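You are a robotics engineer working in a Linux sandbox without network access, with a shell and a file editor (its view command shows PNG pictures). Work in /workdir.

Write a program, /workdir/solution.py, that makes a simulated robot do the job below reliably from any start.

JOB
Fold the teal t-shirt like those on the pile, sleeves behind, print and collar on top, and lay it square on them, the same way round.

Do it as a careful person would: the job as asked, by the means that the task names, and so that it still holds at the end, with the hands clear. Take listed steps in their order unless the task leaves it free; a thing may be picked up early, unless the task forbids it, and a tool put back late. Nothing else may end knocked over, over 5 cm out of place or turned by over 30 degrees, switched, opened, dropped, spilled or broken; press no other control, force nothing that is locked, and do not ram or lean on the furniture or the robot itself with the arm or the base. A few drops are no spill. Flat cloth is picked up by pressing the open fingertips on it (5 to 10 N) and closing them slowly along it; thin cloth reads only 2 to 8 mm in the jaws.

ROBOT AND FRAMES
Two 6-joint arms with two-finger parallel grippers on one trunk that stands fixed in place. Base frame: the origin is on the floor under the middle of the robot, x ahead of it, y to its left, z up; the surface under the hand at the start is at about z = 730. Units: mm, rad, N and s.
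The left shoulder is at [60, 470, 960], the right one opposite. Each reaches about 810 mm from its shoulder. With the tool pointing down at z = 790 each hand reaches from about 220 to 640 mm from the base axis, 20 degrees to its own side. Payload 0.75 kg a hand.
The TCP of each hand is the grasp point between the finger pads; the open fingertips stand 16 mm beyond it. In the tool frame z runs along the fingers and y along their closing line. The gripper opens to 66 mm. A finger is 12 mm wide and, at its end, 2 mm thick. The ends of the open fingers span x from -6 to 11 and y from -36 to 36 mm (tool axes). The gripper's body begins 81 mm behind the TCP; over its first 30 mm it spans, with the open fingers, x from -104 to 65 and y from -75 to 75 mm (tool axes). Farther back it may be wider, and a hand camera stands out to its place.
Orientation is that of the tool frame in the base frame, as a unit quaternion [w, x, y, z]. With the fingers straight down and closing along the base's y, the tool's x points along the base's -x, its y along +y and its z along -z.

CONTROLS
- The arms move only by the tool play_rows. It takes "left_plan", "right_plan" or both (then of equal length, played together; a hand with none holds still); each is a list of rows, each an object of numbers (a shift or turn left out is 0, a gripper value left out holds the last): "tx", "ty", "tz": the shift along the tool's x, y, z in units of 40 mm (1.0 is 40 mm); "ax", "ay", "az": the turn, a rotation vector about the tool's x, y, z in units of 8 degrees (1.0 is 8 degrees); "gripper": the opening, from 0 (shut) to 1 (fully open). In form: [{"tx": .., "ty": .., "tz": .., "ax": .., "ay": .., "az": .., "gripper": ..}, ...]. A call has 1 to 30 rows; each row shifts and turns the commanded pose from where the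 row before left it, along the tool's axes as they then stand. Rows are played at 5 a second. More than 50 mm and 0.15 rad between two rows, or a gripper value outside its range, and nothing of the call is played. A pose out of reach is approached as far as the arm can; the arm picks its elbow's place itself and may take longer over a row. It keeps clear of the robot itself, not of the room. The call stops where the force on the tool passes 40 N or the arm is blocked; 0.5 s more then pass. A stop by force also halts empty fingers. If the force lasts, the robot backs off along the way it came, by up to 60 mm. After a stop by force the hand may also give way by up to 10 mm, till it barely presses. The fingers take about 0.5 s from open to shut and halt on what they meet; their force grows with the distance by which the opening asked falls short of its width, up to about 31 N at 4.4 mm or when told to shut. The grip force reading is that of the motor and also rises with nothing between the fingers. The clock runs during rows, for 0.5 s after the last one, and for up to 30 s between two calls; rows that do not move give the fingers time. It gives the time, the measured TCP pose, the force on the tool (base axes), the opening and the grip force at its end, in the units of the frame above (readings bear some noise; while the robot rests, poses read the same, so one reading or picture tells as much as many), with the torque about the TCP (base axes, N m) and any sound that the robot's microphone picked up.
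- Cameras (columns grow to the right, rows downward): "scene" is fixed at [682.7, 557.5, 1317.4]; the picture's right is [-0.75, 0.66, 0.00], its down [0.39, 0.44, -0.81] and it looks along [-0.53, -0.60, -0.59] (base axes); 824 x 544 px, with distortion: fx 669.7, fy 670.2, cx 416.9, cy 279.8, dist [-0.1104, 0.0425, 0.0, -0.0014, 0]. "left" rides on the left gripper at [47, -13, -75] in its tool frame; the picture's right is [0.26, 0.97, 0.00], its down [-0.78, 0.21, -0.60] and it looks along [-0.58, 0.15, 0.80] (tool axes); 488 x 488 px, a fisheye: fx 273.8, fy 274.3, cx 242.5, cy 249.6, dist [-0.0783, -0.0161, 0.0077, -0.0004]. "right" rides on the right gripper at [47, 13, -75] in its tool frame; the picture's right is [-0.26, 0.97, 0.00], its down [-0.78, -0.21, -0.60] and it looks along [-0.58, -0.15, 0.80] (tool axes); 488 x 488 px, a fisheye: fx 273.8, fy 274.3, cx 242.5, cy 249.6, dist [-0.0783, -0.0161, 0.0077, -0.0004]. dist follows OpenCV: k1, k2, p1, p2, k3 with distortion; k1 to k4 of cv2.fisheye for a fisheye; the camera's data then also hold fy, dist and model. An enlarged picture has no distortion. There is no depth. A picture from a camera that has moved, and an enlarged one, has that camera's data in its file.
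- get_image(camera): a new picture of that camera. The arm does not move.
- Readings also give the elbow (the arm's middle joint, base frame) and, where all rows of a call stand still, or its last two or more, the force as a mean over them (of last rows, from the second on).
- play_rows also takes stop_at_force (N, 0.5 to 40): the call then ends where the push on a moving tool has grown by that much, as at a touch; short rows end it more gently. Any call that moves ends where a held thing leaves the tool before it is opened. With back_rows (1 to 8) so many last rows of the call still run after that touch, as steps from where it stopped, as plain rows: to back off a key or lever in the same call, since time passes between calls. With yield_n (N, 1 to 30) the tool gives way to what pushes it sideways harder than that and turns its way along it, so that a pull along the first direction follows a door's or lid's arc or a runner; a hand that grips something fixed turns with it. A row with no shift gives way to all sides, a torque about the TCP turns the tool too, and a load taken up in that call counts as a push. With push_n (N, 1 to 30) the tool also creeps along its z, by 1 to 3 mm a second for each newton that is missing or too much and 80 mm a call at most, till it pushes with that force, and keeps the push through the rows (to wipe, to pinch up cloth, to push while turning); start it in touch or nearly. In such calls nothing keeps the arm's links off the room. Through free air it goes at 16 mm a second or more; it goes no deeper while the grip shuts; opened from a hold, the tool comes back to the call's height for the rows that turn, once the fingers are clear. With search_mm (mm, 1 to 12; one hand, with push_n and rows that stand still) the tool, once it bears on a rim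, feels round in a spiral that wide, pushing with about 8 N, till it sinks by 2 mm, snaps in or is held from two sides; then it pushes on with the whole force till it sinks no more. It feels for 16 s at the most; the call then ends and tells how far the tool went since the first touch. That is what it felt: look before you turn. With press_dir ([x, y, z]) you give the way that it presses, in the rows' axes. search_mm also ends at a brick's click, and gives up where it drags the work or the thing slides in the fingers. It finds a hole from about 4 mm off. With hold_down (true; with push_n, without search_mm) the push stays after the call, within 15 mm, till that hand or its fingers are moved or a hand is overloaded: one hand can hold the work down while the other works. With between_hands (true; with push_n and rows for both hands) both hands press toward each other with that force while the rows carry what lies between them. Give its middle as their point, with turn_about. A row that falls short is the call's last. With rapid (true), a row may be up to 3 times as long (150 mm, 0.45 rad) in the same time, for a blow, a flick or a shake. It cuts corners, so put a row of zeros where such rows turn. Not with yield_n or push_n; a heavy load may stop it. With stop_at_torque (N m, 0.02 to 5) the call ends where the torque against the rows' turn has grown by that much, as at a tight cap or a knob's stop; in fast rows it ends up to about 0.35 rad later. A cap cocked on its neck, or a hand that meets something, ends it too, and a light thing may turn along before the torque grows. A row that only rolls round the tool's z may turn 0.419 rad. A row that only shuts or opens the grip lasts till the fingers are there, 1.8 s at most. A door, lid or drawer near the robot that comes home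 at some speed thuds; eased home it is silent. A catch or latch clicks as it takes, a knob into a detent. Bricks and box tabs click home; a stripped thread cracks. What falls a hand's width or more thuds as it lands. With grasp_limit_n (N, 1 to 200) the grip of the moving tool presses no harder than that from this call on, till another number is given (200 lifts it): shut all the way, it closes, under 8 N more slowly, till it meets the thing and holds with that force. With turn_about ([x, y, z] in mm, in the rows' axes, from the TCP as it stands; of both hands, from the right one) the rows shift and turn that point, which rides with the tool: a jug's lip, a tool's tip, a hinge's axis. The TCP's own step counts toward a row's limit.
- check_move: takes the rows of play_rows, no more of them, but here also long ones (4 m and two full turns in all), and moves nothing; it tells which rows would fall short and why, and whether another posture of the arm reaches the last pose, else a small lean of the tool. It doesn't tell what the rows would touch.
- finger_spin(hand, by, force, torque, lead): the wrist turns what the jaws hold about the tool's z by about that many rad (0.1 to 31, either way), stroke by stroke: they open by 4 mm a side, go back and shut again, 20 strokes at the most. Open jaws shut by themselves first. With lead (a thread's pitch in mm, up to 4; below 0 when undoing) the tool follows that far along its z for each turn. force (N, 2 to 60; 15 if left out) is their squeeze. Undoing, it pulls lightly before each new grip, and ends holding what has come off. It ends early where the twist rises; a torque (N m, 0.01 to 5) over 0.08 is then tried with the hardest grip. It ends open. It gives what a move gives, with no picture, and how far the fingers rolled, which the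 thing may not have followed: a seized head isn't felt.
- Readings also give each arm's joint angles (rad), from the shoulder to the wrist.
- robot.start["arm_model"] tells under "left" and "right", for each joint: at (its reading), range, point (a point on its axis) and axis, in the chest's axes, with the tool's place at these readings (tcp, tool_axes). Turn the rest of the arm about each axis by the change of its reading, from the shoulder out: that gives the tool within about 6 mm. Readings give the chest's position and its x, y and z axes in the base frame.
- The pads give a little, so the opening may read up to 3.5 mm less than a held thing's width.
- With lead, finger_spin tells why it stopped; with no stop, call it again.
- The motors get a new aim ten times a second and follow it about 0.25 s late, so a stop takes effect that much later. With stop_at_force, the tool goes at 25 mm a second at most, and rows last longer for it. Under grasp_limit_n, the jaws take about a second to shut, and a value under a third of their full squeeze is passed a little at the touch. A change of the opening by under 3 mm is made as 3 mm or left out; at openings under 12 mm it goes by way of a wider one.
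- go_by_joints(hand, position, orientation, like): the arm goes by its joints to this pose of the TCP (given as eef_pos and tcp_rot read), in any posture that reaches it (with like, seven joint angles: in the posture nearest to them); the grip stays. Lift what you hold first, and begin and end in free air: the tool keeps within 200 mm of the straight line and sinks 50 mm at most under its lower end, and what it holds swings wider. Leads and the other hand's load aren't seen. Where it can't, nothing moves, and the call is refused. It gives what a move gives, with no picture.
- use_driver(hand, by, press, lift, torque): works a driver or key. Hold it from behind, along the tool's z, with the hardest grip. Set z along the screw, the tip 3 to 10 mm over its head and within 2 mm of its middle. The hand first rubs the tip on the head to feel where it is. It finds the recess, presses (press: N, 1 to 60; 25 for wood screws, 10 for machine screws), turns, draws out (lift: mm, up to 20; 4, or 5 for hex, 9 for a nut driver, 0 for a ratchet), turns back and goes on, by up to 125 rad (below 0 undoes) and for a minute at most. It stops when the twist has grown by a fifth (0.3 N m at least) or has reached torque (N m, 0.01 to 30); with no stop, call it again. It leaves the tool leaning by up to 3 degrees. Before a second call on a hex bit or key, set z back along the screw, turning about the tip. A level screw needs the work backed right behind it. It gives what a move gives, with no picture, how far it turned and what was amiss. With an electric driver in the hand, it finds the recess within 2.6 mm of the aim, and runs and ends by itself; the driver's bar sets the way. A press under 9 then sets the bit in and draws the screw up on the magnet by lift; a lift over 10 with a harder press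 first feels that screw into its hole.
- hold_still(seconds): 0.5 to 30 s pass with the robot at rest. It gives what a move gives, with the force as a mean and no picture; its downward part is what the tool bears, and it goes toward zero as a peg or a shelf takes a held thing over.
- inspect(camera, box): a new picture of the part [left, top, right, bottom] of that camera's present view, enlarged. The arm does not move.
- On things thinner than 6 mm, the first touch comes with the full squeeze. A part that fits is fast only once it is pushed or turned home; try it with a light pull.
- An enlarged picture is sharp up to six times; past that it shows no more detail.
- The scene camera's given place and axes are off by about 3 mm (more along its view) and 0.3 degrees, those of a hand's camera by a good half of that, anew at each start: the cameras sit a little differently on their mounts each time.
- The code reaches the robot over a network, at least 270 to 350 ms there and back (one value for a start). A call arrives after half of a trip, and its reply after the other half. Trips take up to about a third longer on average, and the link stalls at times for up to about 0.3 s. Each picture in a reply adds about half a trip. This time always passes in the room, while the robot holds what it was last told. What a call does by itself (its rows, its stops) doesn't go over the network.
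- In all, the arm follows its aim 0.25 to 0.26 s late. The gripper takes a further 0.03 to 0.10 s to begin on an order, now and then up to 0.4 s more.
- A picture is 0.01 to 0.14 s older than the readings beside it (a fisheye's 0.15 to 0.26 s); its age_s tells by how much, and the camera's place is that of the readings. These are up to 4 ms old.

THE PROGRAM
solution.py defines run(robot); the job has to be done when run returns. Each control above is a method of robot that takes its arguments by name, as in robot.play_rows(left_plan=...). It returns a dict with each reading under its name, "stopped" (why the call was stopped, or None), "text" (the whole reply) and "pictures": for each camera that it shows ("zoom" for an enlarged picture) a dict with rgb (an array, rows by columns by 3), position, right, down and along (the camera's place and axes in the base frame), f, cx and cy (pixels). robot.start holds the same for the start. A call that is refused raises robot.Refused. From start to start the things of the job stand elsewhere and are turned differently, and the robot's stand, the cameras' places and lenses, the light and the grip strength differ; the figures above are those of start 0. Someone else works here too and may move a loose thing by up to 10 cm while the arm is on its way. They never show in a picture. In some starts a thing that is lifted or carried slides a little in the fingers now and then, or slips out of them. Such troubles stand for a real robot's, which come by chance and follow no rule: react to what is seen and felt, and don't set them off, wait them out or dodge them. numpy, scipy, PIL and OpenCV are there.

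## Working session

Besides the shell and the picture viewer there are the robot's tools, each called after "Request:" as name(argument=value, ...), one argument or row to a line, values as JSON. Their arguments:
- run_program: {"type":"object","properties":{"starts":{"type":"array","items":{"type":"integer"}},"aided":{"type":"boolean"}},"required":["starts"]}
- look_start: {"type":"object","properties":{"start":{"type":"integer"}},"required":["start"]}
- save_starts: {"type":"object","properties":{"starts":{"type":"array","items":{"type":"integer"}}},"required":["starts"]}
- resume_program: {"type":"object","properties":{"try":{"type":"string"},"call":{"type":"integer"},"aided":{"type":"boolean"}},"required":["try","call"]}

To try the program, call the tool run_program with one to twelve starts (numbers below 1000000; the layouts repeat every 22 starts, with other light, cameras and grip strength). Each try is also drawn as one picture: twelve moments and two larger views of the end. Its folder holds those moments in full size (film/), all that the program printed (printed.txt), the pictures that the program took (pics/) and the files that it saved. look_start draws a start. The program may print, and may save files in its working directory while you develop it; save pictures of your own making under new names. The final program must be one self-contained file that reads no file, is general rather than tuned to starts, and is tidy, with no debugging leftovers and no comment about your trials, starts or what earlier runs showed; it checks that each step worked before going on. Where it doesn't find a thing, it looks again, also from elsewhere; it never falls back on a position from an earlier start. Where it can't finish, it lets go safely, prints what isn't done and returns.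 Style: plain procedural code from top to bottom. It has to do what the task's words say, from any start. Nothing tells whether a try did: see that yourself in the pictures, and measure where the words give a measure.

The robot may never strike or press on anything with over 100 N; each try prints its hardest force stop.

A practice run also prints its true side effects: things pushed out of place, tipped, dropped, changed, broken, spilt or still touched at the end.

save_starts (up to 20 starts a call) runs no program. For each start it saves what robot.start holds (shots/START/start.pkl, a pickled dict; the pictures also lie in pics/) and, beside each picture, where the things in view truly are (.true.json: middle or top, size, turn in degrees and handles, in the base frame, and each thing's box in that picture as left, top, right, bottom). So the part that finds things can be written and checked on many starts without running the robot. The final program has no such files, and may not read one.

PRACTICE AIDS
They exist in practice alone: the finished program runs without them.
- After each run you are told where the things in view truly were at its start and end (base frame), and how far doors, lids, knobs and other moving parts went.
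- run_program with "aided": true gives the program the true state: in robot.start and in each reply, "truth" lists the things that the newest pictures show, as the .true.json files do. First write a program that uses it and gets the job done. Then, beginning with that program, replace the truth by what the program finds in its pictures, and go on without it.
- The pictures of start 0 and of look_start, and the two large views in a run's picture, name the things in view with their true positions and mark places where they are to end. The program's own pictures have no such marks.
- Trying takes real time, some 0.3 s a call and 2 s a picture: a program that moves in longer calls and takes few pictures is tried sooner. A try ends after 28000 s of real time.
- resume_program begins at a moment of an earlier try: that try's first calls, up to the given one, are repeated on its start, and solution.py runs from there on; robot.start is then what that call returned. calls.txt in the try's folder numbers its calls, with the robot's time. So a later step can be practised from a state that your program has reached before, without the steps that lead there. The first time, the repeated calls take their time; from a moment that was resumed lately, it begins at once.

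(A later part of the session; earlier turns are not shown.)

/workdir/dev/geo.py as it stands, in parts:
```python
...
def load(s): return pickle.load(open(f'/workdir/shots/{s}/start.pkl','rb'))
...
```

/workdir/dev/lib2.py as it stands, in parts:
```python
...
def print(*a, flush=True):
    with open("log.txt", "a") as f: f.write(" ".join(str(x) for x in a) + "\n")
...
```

```bash
cd /workdir; cat runs/015_start8/log.txt; echo; cat runs/015_start18/log.txt; cat dev/geo.py dev/stage.py dev/dry.py
```

```text
cal left [1.6 1.4 0.6] [-1.2  3.8  0. ] 0.50 580
cal right [ 2.4  2.  -3. ] [-1.2 -2.6  0. ] 0.41 805
[([506.0, -344.0, 761.0], -29.0), ([510.0, -351.0, 740.0], -31.0)]
beside t=13 real=10 stop=- | l [331 399 997] e[ 2 -1 -3] F[ 9 -4 -1] w66.0 g0.0 | r [ 486 -466  743] e[2 3 7] F[-3 -1 13] w66.0 g0.1
pushed t=17 real=16 stop=- | l [330 399 997] e[ 0 -1 -3] F[ 4 -1 -4] w66.0 g0.0 | r [ 522 -372  742] e[ 1 -3  6] F[-16 -10   8] w66.0 g0.0
want (array([ 522.9, -250.6]), -21.5)
[([532.0, -266.0, 740.0], -23.0), ([532.0, -247.0, 761.0], -22.0)]
pushed t=21 real=24 stop=- | l [330 399 998] e[ 0 -1 -2] F[ 4 -1 -3] w66.0 g0.1 | r [ 544 -276  742] e[ 2 -2  6] F[-21 -14   7] w66.0 g0.0
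want (array([ 527.4, -155.8]), -14.0)
[([544.0, -177.0, 740.0], -15.0), ([540.0, -152.0, 761.0], -14.0)]
[([540.0, -152.0, 761.0], -14.0), ([544.0, -176.0, 740.0], -15.0)]
SHORT t=31 real=37 stop=- | l [330 399 999] e[ 0 -1 -1] F[ 4 -1 -2] w66.0 g0.1 | r [552 -99 873] e[-1 -9  4] F[10  7  5] w66.0 g0.1
['right(row 22: joint 6 at its end (1 is at the shoulder); short by 9.0 mm and 0.122 rad)']
SHORT t=32 real=38 stop=- | l [330 399 999] e[ 0 -1 -1] F[ 4  0 -1] w66.0 g0.1 | r [551 -98 872] e[ -3 -16   3] F[10  8  5] w66.0 g0.1
['right(row 1: joint 6 at its end (1 is at the shoulder); short by 8.0 mm and 0.105 rad)']
SHORT t=33 real=39 stop=- | l [330 399 999] e[ 0 -1 -1] F[ 4  0 -2] w66.0 g0.0 | r [550 -97 863] e[ -5 -24  -5] F[17 14  3] w66.0 g0.0
['right(row 1: joint 6 at its end (1 is at the shoulder); short by 8.0 mm and 0.105 rad)']
SHORT t=34 real=39 stop=- | l [330 399 999] e[ 0 -1 -1] F[ 3 -1 -2] w66.0 g0.1 | r [548 -97 860] e[ -7 -32  -8] F[19 16  2] w66.0 g0.0
['right(row 1: joint 6 at its end (1 is at the shoulder); short by 8.0 mm and 0.105 rad)']
SHORT t=35 real=40 stop=- | l [330 399 999] e[ 0 -1 -1] F[ 3 -1 -1] w66.0 g0.0 | r [547 -96 854] e[ -9 -40 -12] F[22 19  1] w66.0 g0.0
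['right(row 1: joint 6 at its end (1 is at the shoulder); short by 8.0 mm and 0.105 rad)']

cal left [ 4.2 -2.6 -0.7] [2.4 4.5 0. ] 0.44 615
cal right [ 1.   1.9 -1.3] [-2.5 -5.6  0. ] 0.45 692
[([417.0, -379.0, 761.0], 12.0), ([430.0, -378.0, 740.0], 9.0)]
beside t=12 real=11 stop=- | l [333 398 996] e[ 3 -2 -4] F[ 9 -4 -1] w65.9 g0.0 | r [ 434 -495  741] e[2 4 5] F[ 0 -1  9] w65.9 g0.1
pushed t=16 real=17 stop=- | l [332 398 996] e[ 2 -2 -4] F[ 7 -2  0] w65.9 g0.1 | r [ 404 -390  740] e[0 1 4] F[-10  -7   6] w65.9 g0.2
want (array([ 400.5, -280.4]), 7.0)
[([410.0, -287.0, 740.0], 6.0), ([395.0, -273.0, 761.0], 7.0)]
pushed t=20 real=23 stop=- | l [332 398 997] e[ 2 -2 -4] F[ 6 -2  0] w65.9 g0.0 | r [ 387 -293  742] e[ 1 -2  6] F[ -9 -12   8] w65.9 g0.1
want (array([ 392.7, -180.7]), 2.0)
[([403.0, -196.0, 740.0], 1.0), ([388.0, -177.0, 761.0], 2.0)]
[([388.0, -176.0, 761.0], 2.0), ([403.0, -196.0, 740.0], 1.0)]
beside t=34 real=35 stop=- | l [332 398 997] e[ 2 -2 -3] F[ 4 -1 -1] w65.9 g0.1 | r [376 -63 745] e[3 5 9] F[2 2 4] w65.9 g0.0
pushed t=38 real=39 stop=- | l [332 398 998] e[ 2 -2 -2] F[4 0 0] w65.9 g0.1 | r [ 369 -172  732] e[-4  7 -4] F[ 8 15 -3] w65.9 g0.0
want (array([ 395.8, -275.7]), 7.0)
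[([405.0, -265.0, 740.0], 2.0), ([388.0, -271.0, 761.0], 2.0)]
pushed t=42 real=47 stop=- | l [331 398 998] e[ 2 -2 -2] F[ 4 -1  0] w65.9 g0.0 | r [ 379 -273  732] e[-3  7 -4] F[ 9 10 -4] w65.9 g0.1
want (array([ 412.3, -374.3]), 12.0)
[([420.0, -360.0, 740.0], 7.0), ([404.0, -371.0, 761.0], 7.0)]
[([404.0, -372.0, 761.0], 7.0), ([420.0, -361.0, 740.0], 7.0)]
import numpy as np, cv2, pickle, json
def project(cam, P):
    P=np.asarray(P,float)
    d=P-np.asarray(cam['position'])
    x=d@np.asarray(cam['right']); y=d@np.asarray(cam['down']); z=d@np.asarray(cam['along'])
    k=cam.get('dist'); fy=cam.get('fy',cam['f'])
    if cam.get('model')=='fisheye':
        r=np.hypot(x,y)+1e-9; t=np.arctan2(r,z)
        td=t*(1+k[0]*t**2+k[1]*t**4+k[2]*t**6+k[3]*t**8)
        u=cam['f']*td*x/r+cam['cx']; v=fy*td*y/r+cam['cy']; ok=t<1.25
    else:
        ok=z>1; z=np.maximum(z,1); a=x/z;b=y/z; r2=a*a+b*b
        if k is not None:
            s=1+k[0]*r2+k[1]*r2*r2+k[4]*r2**3
            a,b=a*s+2*k[2]*a*b+k[3]*(r2+2*a*a), b*s+k[2]*(r2+2*b*b)+2*k[3]*a*b
        u=cam['f']*a+cam['cx']; v=fy*b+cam['cy']; ok&=r2<1.2
    return u,v,ok
def ortho(cam,z=732,x0=850,x1=100,y0=600,y1=-650,s=1.0):
    xs=np.arange(x0,x1,-s); ys=np.arange(y0,y1,-s)
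    X,Y=np.meshgrid(xs,ys,indexing='ij')
    u,v,ok=project(cam,np.stack([X,Y,np.full_like(X,z)],-1))
    u[~ok]=-10
    return cv2.remap(cam['rgb'],u.astype(np.float32),v.astype(np.float32),cv2.INTER_LINEAR)
def grid(im,x0=850,y0=600,s=1.0,step=100):
    im=im.copy()
    for x in range(-1000,1001,step):
        r=int((x0-x)/s)
        if 0<=r<im.shape[0]: cv2.line(im,(0,r),(im.shape[1],r),(255,255,0),1); cv2.putText(im,str(x),(2,r-2),0,0.4,(255,0,0),1)
    for y in range(-1000,1001,step):
        c=int((y0-y)/s)
        if 0<=c<im.shape[1]: cv2.line(im,(c,0),(c,im.shape[0]),(255,255,0),1); cv2.putText(im,str(y),(c+2,12),0,0.4,(255,0,0),1)
    return im
def load(s): return pickle.load(open(f'/workdir/shots/{s}/start.pkl','rb'))
def truth(s,c='scene'): return json.load(open(f'/workdir/shots/{s}/pics/000_{c}.true.json'))['things']
def loadpic(path):
    cam=json.load(open(path[:-4]+'.json')); cam['rgb']=cv2.imread(path)[...,::-1].copy(); return cam
def save(p,im): cv2.imwrite(p,np.ascontiguousarray(im[...,::-1]))
# fused top views: for each run and each look (left,right,scene pictures in a row), the best-seen pixel
import sys,glob,os,re
from geo import *
def hand_mask(cam):
    f=cam['rgb'].astype(np.float32); g=cv2.GaussianBlur(f,(0,0),1.5)
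    k=(g[...,1]-g[...,0])/(g[...,1]+g[...,0]+12)
    dark=((k<0.11)&(g.max(-1)<85)).astype(np.uint8)
    return cv2.dilate(cv2.morphologyEx(dark,cv2.MORPH_OPEN,np.ones((7,7))),np.ones((7,7)))
def top(f,box,s):
    return ortho(loadpic(f),z=738,x0=box[0],x1=box[1],y0=box[2],y1=box[3],s=s)
if __name__=='__main__':
    which=sys.argv[1].split(','); box=eval(os.environ.get('BOX','(720,140,400,-250)')); s=float(os.environ.get('S',1.75))
    rows=[]
    for d in sys.argv[2:]:
        fs=sorted(glob.glob(d+'/pics/*.png')); nm=[os.path.basename(f)[4:-4] for f in fs]
        looks=[i for i in range(3,len(fs)-2) if nm[i:i+3]==['left','right','scene'] and int(os.path.basename(fs[i+2])[:3])-int(os.path.basename(fs[i])[:3])==2]
        r=[]
        for w in which:
            k=int(w[:-1]); c='lrs'.index(w[-1])
            if k<len(looks): im=top(fs[looks[k]+c],box,s)
            else: im=np.zeros_like(top(fs[0],box,s))
            cv2.putText(im,os.path.basename(d)+' '+w,(5,18),0,0.55,(255,0,0),2)
            for x in range(200,800,100): cv2.line(im,(0,int((box[0]-x)/s)),(6,int((box[0]-x)/s)),(255,255,0),1)
            for y in range(-500,500,100): cv2.line(im,(int((box[2]-y)/s),0),(int((box[2]-y)/s),6),(255,255,0),1)
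            r.append(im)
        rows.append(np.hstack(r))
    save('/workdir/pics/m.png',np.vstack(rows))
# kinematic dry run of solution.py with a perfect robot
import sys,pickle,numpy as np,json,os,time
from scipy.spatial.transform import Rotation as Rot
os.makedirs('/tmp/dry',exist_ok=True); os.chdir('/tmp/dry')
src=open('/workdir/solution.py').read()
FR=eval(os.environ.get('FR','{}'))
for st in sys.argv[1:]:
    open('log.txt','w')
    d=pickle.load(open(f'/workdir/shots/{st}/start.pkl','rb')); d['truth']=json.load(open(f'/workdir/shots/{st}/pics/000_scene.true.json'))['things']
    g={}; exec(src,g); n=[0]
    class R:
        start=d
        def play_rows(self,**k):
            r=dict(d,text='')
            for s in ('left','right'):
                p,Q=g['S']['cmd'][s]; r[s+'_eef_pos']=p; q=Rot.from_matrix(Q).as_quat(); r[s+'_tcp_rot']=[q[3],*q[:3]]; r[s+'_ft_force']=[0,0,20]; r[s+'_gripper_width']=3
                for row in k.get(s+'_plan',[]):
                    assert np.linalg.norm([row[x] for x in('tx','ty','tz')])<1.25 and np.linalg.norm([row[x] for x in('ax','ay','az')])<1.074
            n[0]+=max(len(k.get(s+'_plan',[])) for s in ('left','right'))*0.2+0.85
            return r
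        def get_image(self,camera): return d
        def inspect(self,**k): return d
    g['calibrate']=lambda F:None
    def tell(tag):
        F=FR.get(tag,((85,0),0)); F=(np.array(F[0],float),F[1])
        return dict(neck=g['at'](F,434.5,0,732),own_corners=[g['at'](F,*p,732) for p in ((0,-166.7),(0,166.7),(339,259),(339,-259))])
    g['tell']=tell; t0=time.time()
    g['run'](R())
    print(st,'sim %.0f cpu %.0f'%(n[0],time.time()-t0),[l.strip() for l in open('log.txt') if l.startswith(('UNR','leans'))][:14])
```

View /workdir/start0/pics/000_scene.png

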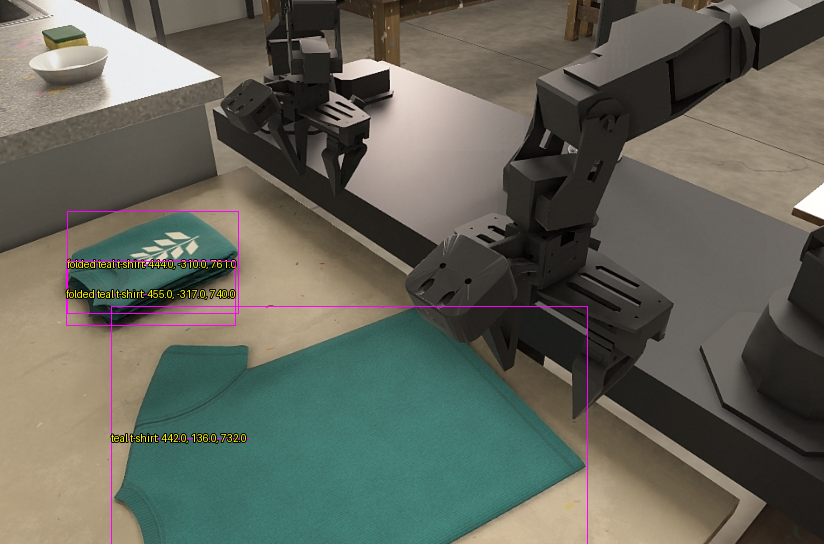

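```bash
cd /workdir/dev; BOX="(700,160,440,-220)" S=1.9 python3 stage.py 0r,1l,1r,2r ../runs/014_start{4,11,19}; ls ../runs/014_start11/pics | grep png; cat ../runs/014_start11/log.txt | cut -c1-220
```

```text
000_left.png
000_right.png
000_scene.png
003_left.png
004_right.png
024_left.png
025_right.png
026_scene.png
036_scene.png
045_left.png
046_right.png
047_scene.png
054_right.png
055_left.png
058_right.png
059_left.png
061_scene.png
064_scene.png
069_scene.png
072_scene.png
076_scene.png
083_left.png
084_right.png
085_scene.png
086_zoom.png
cal left [1.2 1.3 0.2] [-0.3  1.7  0. ] 1.03 878
cal right [-0.1 -0.2  0.9] [-0.5 -3.   0. ] 0.39 650
pressed 3 t=12 real=30 stop=- | l [316 306 732] e[ 5 -4  9] F[ 0 -2 19] w36.3 g1.0 | r [272  27 731] e[ 3  6 15] F[-1 -1 11] w36.0 g0.0
shut t=18 real=74 stop=- | l [317 306 732] e[ 5 -4  9] F[-2 -2 19] w7.7 g4.8 | r [272  27 731] e[ 3  7 15] F[ 2  5 12] w8.8 g4.6
hung t=24 real=118 stop=- | l [ 237  279 1177] e[ 2 -2 -4] F[ 3 -1 -4] w3.6 g33.4 | r [ 236    1 1168] e[  1   3 -13] F[ 5 10  4] w3.6 g23.3
laid t=32 real=195 stop=- | l [558 280 751] e[-2 -1  5] F[-16   6   4] w3.6 g32.6 | r [560   2 755] e[0 3 9] F[4 5 4] w3.6 g24.0
flipped top 768.0 own [[550.0, -14.0, 744.0], [543.0, 298.0, 751.0], [336.0, 333.0, 753.0], [353.0, -60.0, 746.0]] neck [285.0, 140.0, 732.0] open 0.68
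pressed 2 t=46 real=237 stop=- | l [508 282 732] e[ 5 -3 12] F[ 2 -1 11] w35.6 g0.1 | r [505  -1 737] e[ 0  5 13] F[-4 -2  8] w35.8 g0.1
shut t=48 real=251 stop=- | l [508 282 732] e[ 6 -2 12] F[-5  1 12] w2.5 g21.8 | r [506  -1 737] e[ 1  5 13] F[-10  -8   8] w2.6 g29.3
hung t=55 real=287 stop=- | l [267 302 975] e[ 2  0 -2] F[ 5 -3 -5] w2.3 g21.5 | r [266  17 959] e[  1   0 -18] F[ 1  0 -8] w2.6 g29.3
hung top 986.0 own [[302.0, 2.0, 812.0], [318.0, 289.0, 834.0], [236.0, 359.0, 792.0], [237.0, -28.0, 773.0]] neck [276.0, 163.0, 732.0] open 0.15
halved t=62 real=324 stop=- | l [489 301 744] e[ 2 -2  7] F[-4  1  5] w2.3 g22.3 | r [487  20 741] e[0 5 5] F[4 7 3] w2.6 g28.5
half top 759.0 own [[371.0, -4.0, 731.0], [382.0, 298.0, 733.0], [342.0, 393.0, 732.0], [309.0, -12.0, 748.0]] neck [267.0, 150.0, 732.0] open 0.58
pressed 2 t=80 real=370 stop=- | l [467  57 735] e[ 7 -2 13] F[ 6 -5 12] w50.1 g0.2 | r [294  61 735] e[1 3 9] F[ -5 -19   9] w49.5 g0.0
shut t=83 real=386 stop=- | l [467  57 735] e[ 7 -2 13] F[-7  8 11] w5.3 g33.1 | r [294  63 735] e[2 5 9] F[0 3 6] w3.6 g33.0
rising top 931.0 own [[380.0, 96.0, 823.0], [390.0, 216.0, 738.0], [344.0, 315.0, 731.0], [331.0, 66.0, 788.0]] neck [271.0, 113.0, 821.0] open 0.32
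hung t=92 real=437 stop=- | l [ 468   78 1080] e[  2  -2 -15] F[ 14 -12   6] w5.2 g33.2 | r [ 297   83 1079] e[  2   4 -16] F[ 8 29  9] w3.6 g33.2
hung top 1102.0 own [[407.0, 79.0, 970.0], [448.0, 45.0, 823.0], [358.0, 111.0, 749.0], [337.0, 65.0, 956.0]] neck [279.0, 71.0, 989.0] open 0.13
turned top 1115.0 own [[388.0, 69.0, 999.0], [375.0, 87.0, 848.0], [460.0, 33.0, 778.0], [467.0, 77.0, 983.0]] neck [523.0, 58.0, 1030.0] open 0.11
back t=107 real=522 stop=- | l [ 314 -130  916] e[0 2 1] F[0 1 3] w5.2 g33.2 | r [ 484 -130  902] e[ -1   2 -13] F[23 20  1] w3.2 g33.1
back top 931.0 own [[376.0, -107.0, 814.0], [380.0, -19.0, 738.0], [475.0, -2.0, 732.0], [449.0, -106.0, 781.0]] neck [511.0, -111.0, 822.0] open 0.21
SHORT t=113 real=561 stop=- | l [316  41 746] e[ 2 -8  0] F[  4 -11  -8] w5.2 g33.3 | r [491  50 756] e[ 5  2 10] F[4 6 3] w3.2 g32.7
['left (row 22: joint 6 at its end (1 is at the shoulder); short by 13.0 mm and 0.052 rad)']
laid t=114 real=571 stop=- | l [312  46 745] e[ 0 -9 -1] F[  3 -10 -11] w5.2 g33.0 | r [489  47 744] e[8 2 8] F[ 9 11  3] w3.2 g33.0
laid top 781.0 own [[389.0, -35.0, 746.0], [382.0, -10.0, 735.0], [474.0, 5.0, 731.0], [478.0, -47.0, 744.0]] neck [519.0, -31.0, 741.0] open 0.28
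end top 782.0 own [[389.0, -37.0, 746.0], [383.0, -11.0, 734.0], [473.0, 4.0, 731.0], [479.0, -48.0, 743.0]] neck [520.0, -40.0, 739.0] open 0.3
```

View /workdir/pics/m.png

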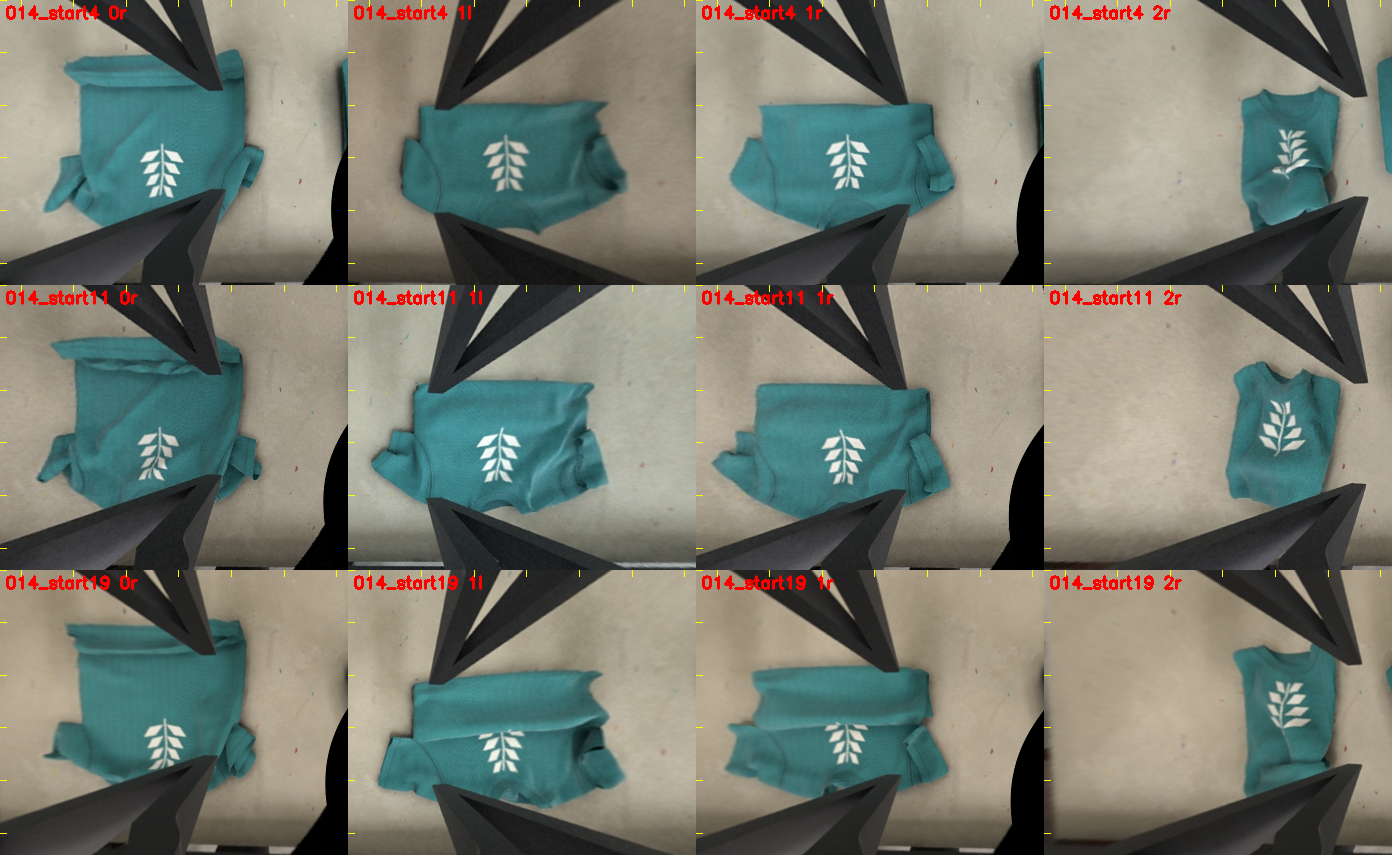

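```bash
cd /workdir; ls runs/014_start11 runs/014_start11/pics | head -40; cat runs/014_start11/printed.txt | head -20 | cut -c1-1500; python3 -c "
import json
for t in json.load(open('shots/0/pics/000_scene.true.json'))['things']: print(t)"; ls shots; cat runs/014_start11/pics/085_scene*.json | head -c 2500
```

```text
runs/014_start11:
calls.txt
film
film.png
log.txt
pics
printed.txt
solution.py

runs/014_start11/pics:
000_left.json
000_left.png
000_right.json
000_right.png
000_scene.json
000_scene.png
003_left.json
003_left.png
004_right.json
004_right.png
024_left.json
024_left.png
025_right.json
025_right.png
026_scene.json
026_scene.png
036_scene.json
036_scene.png
045_left.json
045_left.png
046_right.json
046_right.png
047_scene.json
047_scene.png
054_right.json
054_right.png
055_left.json
055_left.png
058_right.json
058_right.png
{'name': 'teal t-shirt', 'centre': [442.0, 136.0, 732.0], 'corners': [[244.0, 341.0, 732.0], [184.0, 13.0, 732.0], [510.0, -133.0, 733.0], [600.0, 364.0, 733.0]], 'top_z': 739.0, 'own_corners': [[184.0, 13.0, 732.0], [244.0, 341.0, 732.0], [600.0, 364.0, 733.0], [510.0, -133.0, 733.0]], 'lies_open': 1.0, 'neck': [642.0, 100.0, 732.0], 'box': [111, 306, 587, 569]}
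{'name': 'folded teal t-shirt', 'centre': [444.0, -310.0, 761.0], 'size': [189.0, 229.0, 21.0], 'yaw': -88.0, 'tilt': 0, 'foot_top_z': [751.0, 772.0], 'box': [67, 211, 238, 313]}
{'name': 'folded teal t-shirt', 'centre': [455.0, -317.0, 740.0], 'size': [189.0, 229.0, 21.0], 'yaw': -91.0, 'tilt': 0, 'foot_top_z': [728.0, 752.0], 'box': [66, 261, 235, 325]}
0
1
10
11
12
13
14
15
16
17
18
19
2
20
21
3
4
5
6
7
8
9
{"position": [260.7, 702.5, 1275.7], "right": [-0.9859, -0.1674, 0.0], "down": [-0.0878, 0.5173, -0.8513], "along": [0.1425, -0.8393, -0.5247], "f": 669.7, "cx": 416.9, "cy": 279.8, "fy": 670.2, "dist": [-0.1104, 0.0425, 0.0, -0.0014, 0], "model": "radial", "age_s": 0.037}
```

View /workdir/runs/014_start11/pics/086_zoom.png

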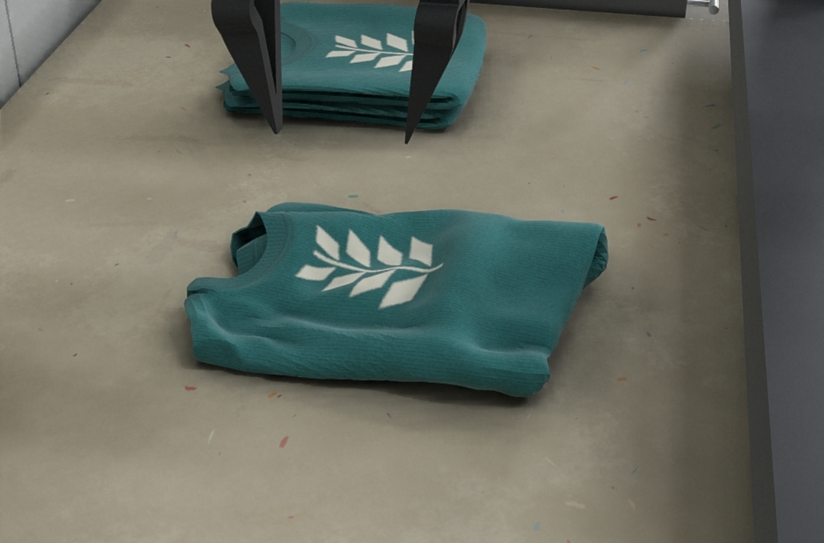

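```bash
cd /workdir/dev; for f in e2 e3 e4 e5 e6 e7 e8 e9; do echo "== $f"; grep -nE "^def |G ?= ?\{|A ?= ?\{|at\(F" $f.py | cut -c1-170 | head -24; done
```

```text
== e2
2:def run(robot):
10:    tip = at(F, 110, 166, 730)
16:    move({L: (tcp_for(at(F, 110, 140, 785), R), R)}, mm=15); show("liftA")
18:    move({L: (tcp_for(at(F, 110, 166, 738), R), R)}, mm=15)
20:    move({L: (tcp_for(at(F, 110, 190, 800), R), R)}, mm=30); show("offA")
25:    tip = at(F, 170, 185, 730)
29:    move({L: (tcp_for(at(F, 170, 135, 724), R, w / 2), R)}, mm=6); show("slideB")
33:    move({L: (tcp_for(at(F, 170, 120, 790), lean_rot(yaw, -20)), lean_rot(yaw, -20))}, mm=15); show("liftB")
35:    move({L: (tcp_for(at(F, 170, 45, 755), lean_rot(yaw, 30)), lean_rot(yaw, 30))}, mm=15); show("overB")
38:    move({L: (tcp_for(at(F, 170, 10, 790), lean_rot(yaw, 30)), lean_rot(yaw, 30))}, mm=15)
== e3
2:def run(robot):
8:    P = lambda a, b, z, y=0, sl=0, s=L: (at(F, a, b, z), radial_lean(s, at(F, a, b, z), lean_rot(yaw + y, sl)))
37:        t1, t2 = at(F, 70, -143, 730), at(F, 307, -209, 730)
== e4
3:def run(robot):
== e5
2:def run(robot):
9:        G = {L: (385, 150), Rt: (30, -145)}
10:        P = {s: at(F, *G[s], 730) for s in G}
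15:            c = at(F, 207, 0, 0) * (1 - f) + np.array([420, 130, 0]) * f + np.array([60, 0, 0]) * np.sin(np.pi * f)
17:            ways.append({s: (at(Fk, *G[s], 752), radial(s, at(Fk, *G[s], 752), down(yaw))) for s in G})
19:    G = {L: (25, -167 + 3 + w / 2), Rt: (322, -(235 - w / 2))}
20:    P = {s: at(F, *G[s], 730) for s in G}
27:            t = at(Fk, G[s][0] + (1.5 if s == L else -1.5), c - l * np.cos(np.radians(phi)), z0 + l * np.sin(np.radians(phi)))
31:    p0 = at(F, 175, -170, 0)[:2]
== e6
2:def check(s, *ways):
7:def run(robot):
26:            t = at(F, a, b, 730); goal[s] = (t, level(s, t, F[1] + (y if s == Rt or y < 90 else -y)))
== e7
2:def own(F, t):
6:def flip(F, w, X=245, Y=283):
7:    G = {L: (35, -160 + w / 2), Rt: (315, -(228 - w / 2))}
8:    P = {s: at(F, *G[s], 730) for s in G}
10:    G = {s: own(F, where(s)[0]) for s in G}
20:    p0 = at(F, 175, -130, 0)[:2]; p1 = np.array([max(p0[0], 420), 70])
32:def look(tag):
38:def faceup(t):
44:def under(F, w):
45:    G = {L: 35, Rt: 385}
46:    P = {s: at(F, G[s], 94, 732) for s in G}
56:def carry(F, pile, w):
57:    t = at(F, 215, 0, 733)
75:def job(robot):
== e8
2:def own(F, t):
5:def mix(F, G, f): return (F[0] * (1 - f) + np.asarray(G[0]) * f, F[1] * (1 - f) + G[1] * f)
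6:def truth_frame(t, sg):
12:def look(tag):
17:def release(sides, n, how):
25:def side_fold(F, sg, Ft, kind, how):
27:    if kind == "perp": w = 40; G = {near: (55, sg * 157, sg * 90), far: (321, sg * 236, -sg * 59)}
28:    else: w = 36; G = {near: (45, sg * 143, 0), far: (315, sg * 212, 0)}
29:    P = {s: at(F, *G[s][:2], 730) for s in G}
34:    G = {s: own(F, where(s)[0]) for s in G}
35:    A = {s: G[s][0] + (0 if kind != "perp" else 18 if s == near else -12) for s in G}
40:            b, z = bz(s); t = at(Fk, A[s] if kind != "perp" else G[s][0], sg * b, z)
56:def half_fold(F, how):
57:    w = 36; G = {L: 66, Rt: -66}
58:    P = {s: at(F, 24, G[s], 733) for s in G}
63:    G = {s: own(F, where(s)[0])[1] for s in G}
65:    def pose(Fk, a, z, tilt=0): return {s: (at(Fk, a, G[s], z), fit(s, at(Fk, a, G[s], z), rot(s, 0, Fk[1], tilt))) for s in G}
73:def carry(F, pile, w):
74:    t = at(F, 212 + w / 2 - 4, 0, 736)
92:def job(robot):
== e9
2:def pile_test(pile, k):
17:def frame_of(t, F):
23:def flip(F, b, kind):
25:    if kind == "par": G = {L: (22, b, -90), Rt: (22, -b, 90)}
26:    else: G = {L: (12, b, 0), Rt: (12, -b, 0)}
27:    P = {s: at(F, *G[s][:2], 730) for s in G}
41:def under(F, sg, y_end, a_far):
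44:    A = {far: a_far, near: 405}
45:    P = {s: at(F, A[s], sg * 90, 730) for s in A}
58:def half(F):
62:    pinch({s: (at(F, 212, B[s], 733), rot(s, F[1] - 180)) for s in B}, w)
70:def job(robot):
```

```bash
cd /workdir/dev; ls ../runs/015_start18/pics ../runs/015_start18/film | grep -v json; cat mont.py crop.py; for s in 0 2 7 12 14 16; do echo == $s; grep -E "^\[\(|pushed|beside" ../runs/015_start$s/log.txt | sed -E 's/real.*\| r//' | cut -c1-110; done
```

```text
../runs/015_start18/film:
00_0s.png
01_7s.png
02_7s.png
03_12s.png
04_17s.png
05_21s.png
06_31s.png
07_38s.png
08_38s.png
09_42s.png
10_46s.png
11_46s.png

../runs/015_start18/pics:
000_left.png
000_right.png
000_scene.png
003_left.png
004_right.png
007_scene.png
008_right.png
013_right.png
015_scene.png
016_right.png
018_scene.png
019_right.png
021_scene.png
022_right.png
027_right.png
030_scene.png
031_right.png
033_scene.png
034_right.png
036_scene.png
037_right.png
import sys,cv2,numpy as np,glob,os
def mont(files,out,cols=3,w=618):
    ims=[]
    for f in files:
        im=cv2.imread(f); h=int(w*0.66)
        s=min(w/im.shape[1],h/im.shape[0]) if im.shape[0]!=im.shape[1] else h/im.shape[0]
        im=cv2.resize(im,None,fx=s,fy=s,interpolation=cv2.INTER_AREA if s<1 else cv2.INTER_CUBIC)
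        c=np.zeros((h,w,3),np.uint8); c[:im.shape[0],:im.shape[1]]=im[:h,:w]
        cv2.putText(c,os.path.basename(f)[:-4],(5,18),0,0.6,(0,0,255),2); ims.append(c)
    while len(ims)%cols: ims.append(np.zeros_like(ims[0]))
    cv2.imwrite(out,np.vstack([np.hstack(ims[i:i+cols]) for i in range(0,len(ims),cols)]))
if __name__=='__main__':
    mont(sys.argv[3:],'/workdir/pics/m.png',int(sys.argv[1]),int(sys.argv[2]))
import sys,cv2,numpy as np,os
ims=[]
for f in sys.argv[2:]:
    im=cv2.imread(f); c=im[130:330,130:360]; c=cv2.resize(c,None,fx=1.5,fy=1.5,interpolation=cv2.INTER_CUBIC)
    cv2.putText(c,f.split('/')[-3][4:]+' '+os.path.basename(f)[:-4],(3,14),0,0.5,(0,0,255),1); ims.append(c)
n=int(sys.argv[1])
while len(ims)%n: ims.append(np.zeros_like(ims[0]))
cv2.imwrite('/workdir/pics/m.png',np.vstack([np.hstack(ims[i:i+n]) for i in range(0,len(ims),n)]))
== 0
[([444.0, -310.0, 761.0], 2.0), ([455.0, -317.0, 740.0], -1.0)]
beside t=12  [ 451 -426  744] e[3 4 8] F[-2 -2 12] w65.6 g0.0
pushed t=16  [ 447 -342  742] e[ 2 -2  6] F[-13 -10   8] w65.9 g0.1
[([446.0, -240.0, 740.0], 4.0), ([432.0, -232.0, 756.0], 7.0)]
pushed t=20  [ 444 -263  742] e[ 2 -2  6] F[-13 -13   8] w65.9 g0.0
[([439.0, -161.0, 740.0], 7.0), ([425.0, -148.0, 761.0], 8.0)]
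[([425.0, -147.0, 761.0], 8.0), ([439.0, -160.0, 740.0], 7.0)]
beside t=33  [411 -35 744] e[2 4 8] F[2 2 4] w65.9 g0.1
pushed t=36  [ 419 -119  734] e[-3  9 -2] F[14 17 -1] w65.9 g0.1
[([442.0, -216.0, 740.0], 2.0), ([430.0, -219.0, 761.0], 5.0)]
pushed t=40  [ 431 -197  734] e[-2 10 -2] F[12 14  1] w65.9 g0.0
[([452.0, -293.0, 740.0], 1.0), ([442.0, -295.0, 761.0], 5.0)]
[([442.0, -296.0, 761.0], 5.0), ([452.0, -294.0, 740.0], 1.0)]
== 2
[([310.0, -302.0, 761.0], 5.0), ([324.0, -307.0, 740.0], 2.0)]
beside t=12  [ 281 -420  740] e[5 6 4] F[2 1 5] w66.0 g0.0
pushed t=15  [ 300 -350  740] e[0 0 4] F[-8 -9  7] w66.0 g0.2
[([340.0, -249.0, 740.0], 3.0), ([326.0, -232.0, 761.0], 6.0)]
pushed t=18  [ 324 -285  740] e[ 1 -1  4] F[ -8 -12  10] w66.0 g0.1
[([356.0, -182.0, 740.0], 6.0), ([343.0, -167.0, 761.0], 7.0)]
[([343.0, -167.0, 761.0], 7.0), ([357.0, -182.0, 740.0], 6.0)]
beside t=32  [374 -51 744] e[1 2 8] F[-4 -4  4] w66.0 g0.1
pushed t=35  [ 352 -125  732] e[-1  5 -4] F[10 16 -4] w66.0 g0.2
[([346.0, -223.0, 740.0], 4.0), ([323.0, -231.0, 761.0], 4.0)]
pushed t=38  [ 330 -194  732] e[-1  3 -4] F[ 8 12 -5] w66.0 g0.0
[([331.0, -291.0, 740.0], 3.0), ([307.0, -299.0, 761.0], 3.0)]
[([307.0, -299.0, 761.0], 3.0), ([331.0, -292.0, 740.0], 3.0)]
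== 7
[([404.0, -375.0, 761.0], 8.0), ([418.0, -377.0, 740.0], 5.0)]
beside t=12  [ 381 -496  739] e[3 4 3] F[-1 -1  6] w66.0 g0.0
pushed t=16  [ 368 -382  739] e[1 1 3] F[-9 -8  9] w66.0 g0.1
[([423.0, -294.0, 740.0], -5.0), ([416.0, -271.0, 761.0], -5.0)]
pushed t=20  [ 382 -275  741] e[2 1 5] F[-10 -11   6] w66.0 g0.1
[([454.0, -200.0, 740.0], -16.0), ([451.0, -178.0, 761.0], -16.0)]
[([450.0, -178.0, 761.0], -16.0), ([454.0, -201.0, 740.0], -16.0)]
beside t=34  [472 -68 742] e[1 3 6] F[6 5 2] w66.0 g0.1
pushed t=38  [ 411 -165  734] e[-2  8 -2] F[12 14 -2] w66.0 g0.0
[([431.0, -269.0, 740.0], -8.0), ([416.0, -265.0, 761.0], -8.0)]
pushed t=42  [ 378 -266  735] e[-1  8 -1] F[10 10 -2] w66.0 g0.1
[([422.0, -356.0, 740.0], 4.0), ([405.0, -364.0, 761.0], 4.0)]
[([405.0, -365.0, 761.0], 4.0), ([422.0, -356.0, 740.0], 4.0)]
== 12
[([384.0, -312.0, 761.0], -25.0), ([389.0, -318.0, 740.0], -28.0)]
beside t=12  [ 376 -435  743] e[3 5 7] F[-6 -3 14] w65.8 g0.0
pushed t=16  [ 379 -356  741] e[2 0 5] F[-10  -7   5] w66.1 g0.1
[([387.0, -250.0, 740.0], -22.0), ([382.0, -230.0, 761.0], -20.0)]
pushed t=19  [ 380 -282  742] e[ 2 -1  7] F[-11 -10   7] w66.1 g0.0
[([391.0, -180.0, 740.0], -21.0), ([386.0, -158.0, 761.0], -20.0)]
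[([383.0, -161.0, 761.0], -20.0), ([388.0, -183.0, 740.0], -21.0)]
beside t=33  [380 -41 744] e[2 2 8] F[-4 -8  4] w66.1 g0.1
pushed t=36  [ 376 -122  732] e[-5  5 -4] F[12 16 -2] w66.1 g0.1
[([386.0, -225.0, 740.0], -22.0), ([378.0, -226.0, 761.0], -22.0)]
pushed t=40  [ 384 -195  732] e[-4  7 -4] F[12 14 -4] w66.1 g0.1
[([386.0, -295.0, 740.0], -21.0), ([378.0, -296.0, 761.0], -22.0)]
[([378.0, -297.0, 761.0], -22.0), ([386.0, -296.0, 740.0], -21.0)]
== 14
[([411.0, -331.0, 761.0], 21.0), ([424.0, -333.0, 740.0], 19.0)]
beside t=13  [ 425 -452  741] e[3 4 5] F[ 0 -1  8] w65.8 g0.1
pushed t=17  [ 418 -356  741] e[1 0 5] F[-10  -8   7] w65.9 g0.0
[([411.0, -255.0, 740.0], 23.0), ([395.0, -237.0, 761.0], 25.0)]
pushed t=21  [ 418 -268  742] e[ 2 -1  6] F[ -9 -10   4] w65.9 g0.0
[([406.0, -168.0, 740.0], 23.0), ([390.0, -151.0, 761.0], 25.0)]
[([390.0, -151.0, 761.0], 25.0), ([406.0, -168.0, 740.0], 23.0)]
beside t=36  [377 -34 745] e[2 4 9] F[2 4 4] w65.9 g0.0
pushed t=40  [ 382 -129  733] e[-5  7 -3] F[ 9 15 -3] w65.9 g0.1
[([415.0, -221.0, 740.0], 23.0), ([400.0, -229.0, 761.0], 23.0)]
pushed t=44  [ 392 -218  732] e[-3  8 -4] F[ 9 11 -2] w65.9 g0.0
[([431.0, -307.0, 740.0], 23.0), ([416.0, -315.0, 761.0], 23.0)]
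[([416.0, -316.0, 761.0], 23.0), ([432.0, -308.0, 740.0], 23.0)]
== 16
[([359.0, -337.0, 761.0], 32.0), ([371.0, -342.0, 740.0], 29.0)]
beside t=13  [ 376 -465  741] e[1 4 5] F[-3 -2  9] w65.9 g0.0
pushed t=17  [ 337 -366  741] e[0 0 5] F[-8 -8  7] w65.9 g0.0
[([354.0, -251.0, 740.0], 20.0), ([339.0, -236.0, 761.0], 22.0)]
pushed t=21  [ 321 -269  741] e[ 1 -1  5] F[ -6 -11   9] w65.9 g0.2
[([350.0, -155.0, 740.0], 14.0), ([336.0, -141.0, 761.0], 15.0)]
[([336.0, -141.0, 761.0], 15.0), ([350.0, -155.0, 740.0], 14.0)]
beside t=35  [322 -30 745] e[3 2 9] F[2 2 4] w65.9 g0.1
pushed t=39  [ 301 -138  732] e[-4  3 -4] F[ 6 14 -5] w65.9 g0.1
[([355.0, -217.0, 740.0], 22.0), ([341.0, -226.0, 761.0], 22.0)]
pushed t=43  [ 302 -239  733] e[-4  2 -3] F[ 6 10 -7] w65.9 g0.0
[([374.0, -306.0, 740.0], 32.0), ([363.0, -314.0, 761.0], 32.0)]
[([363.0, -315.0, 761.0], 32.0), ([374.0, -307.0, 740.0], 32.0)]
```

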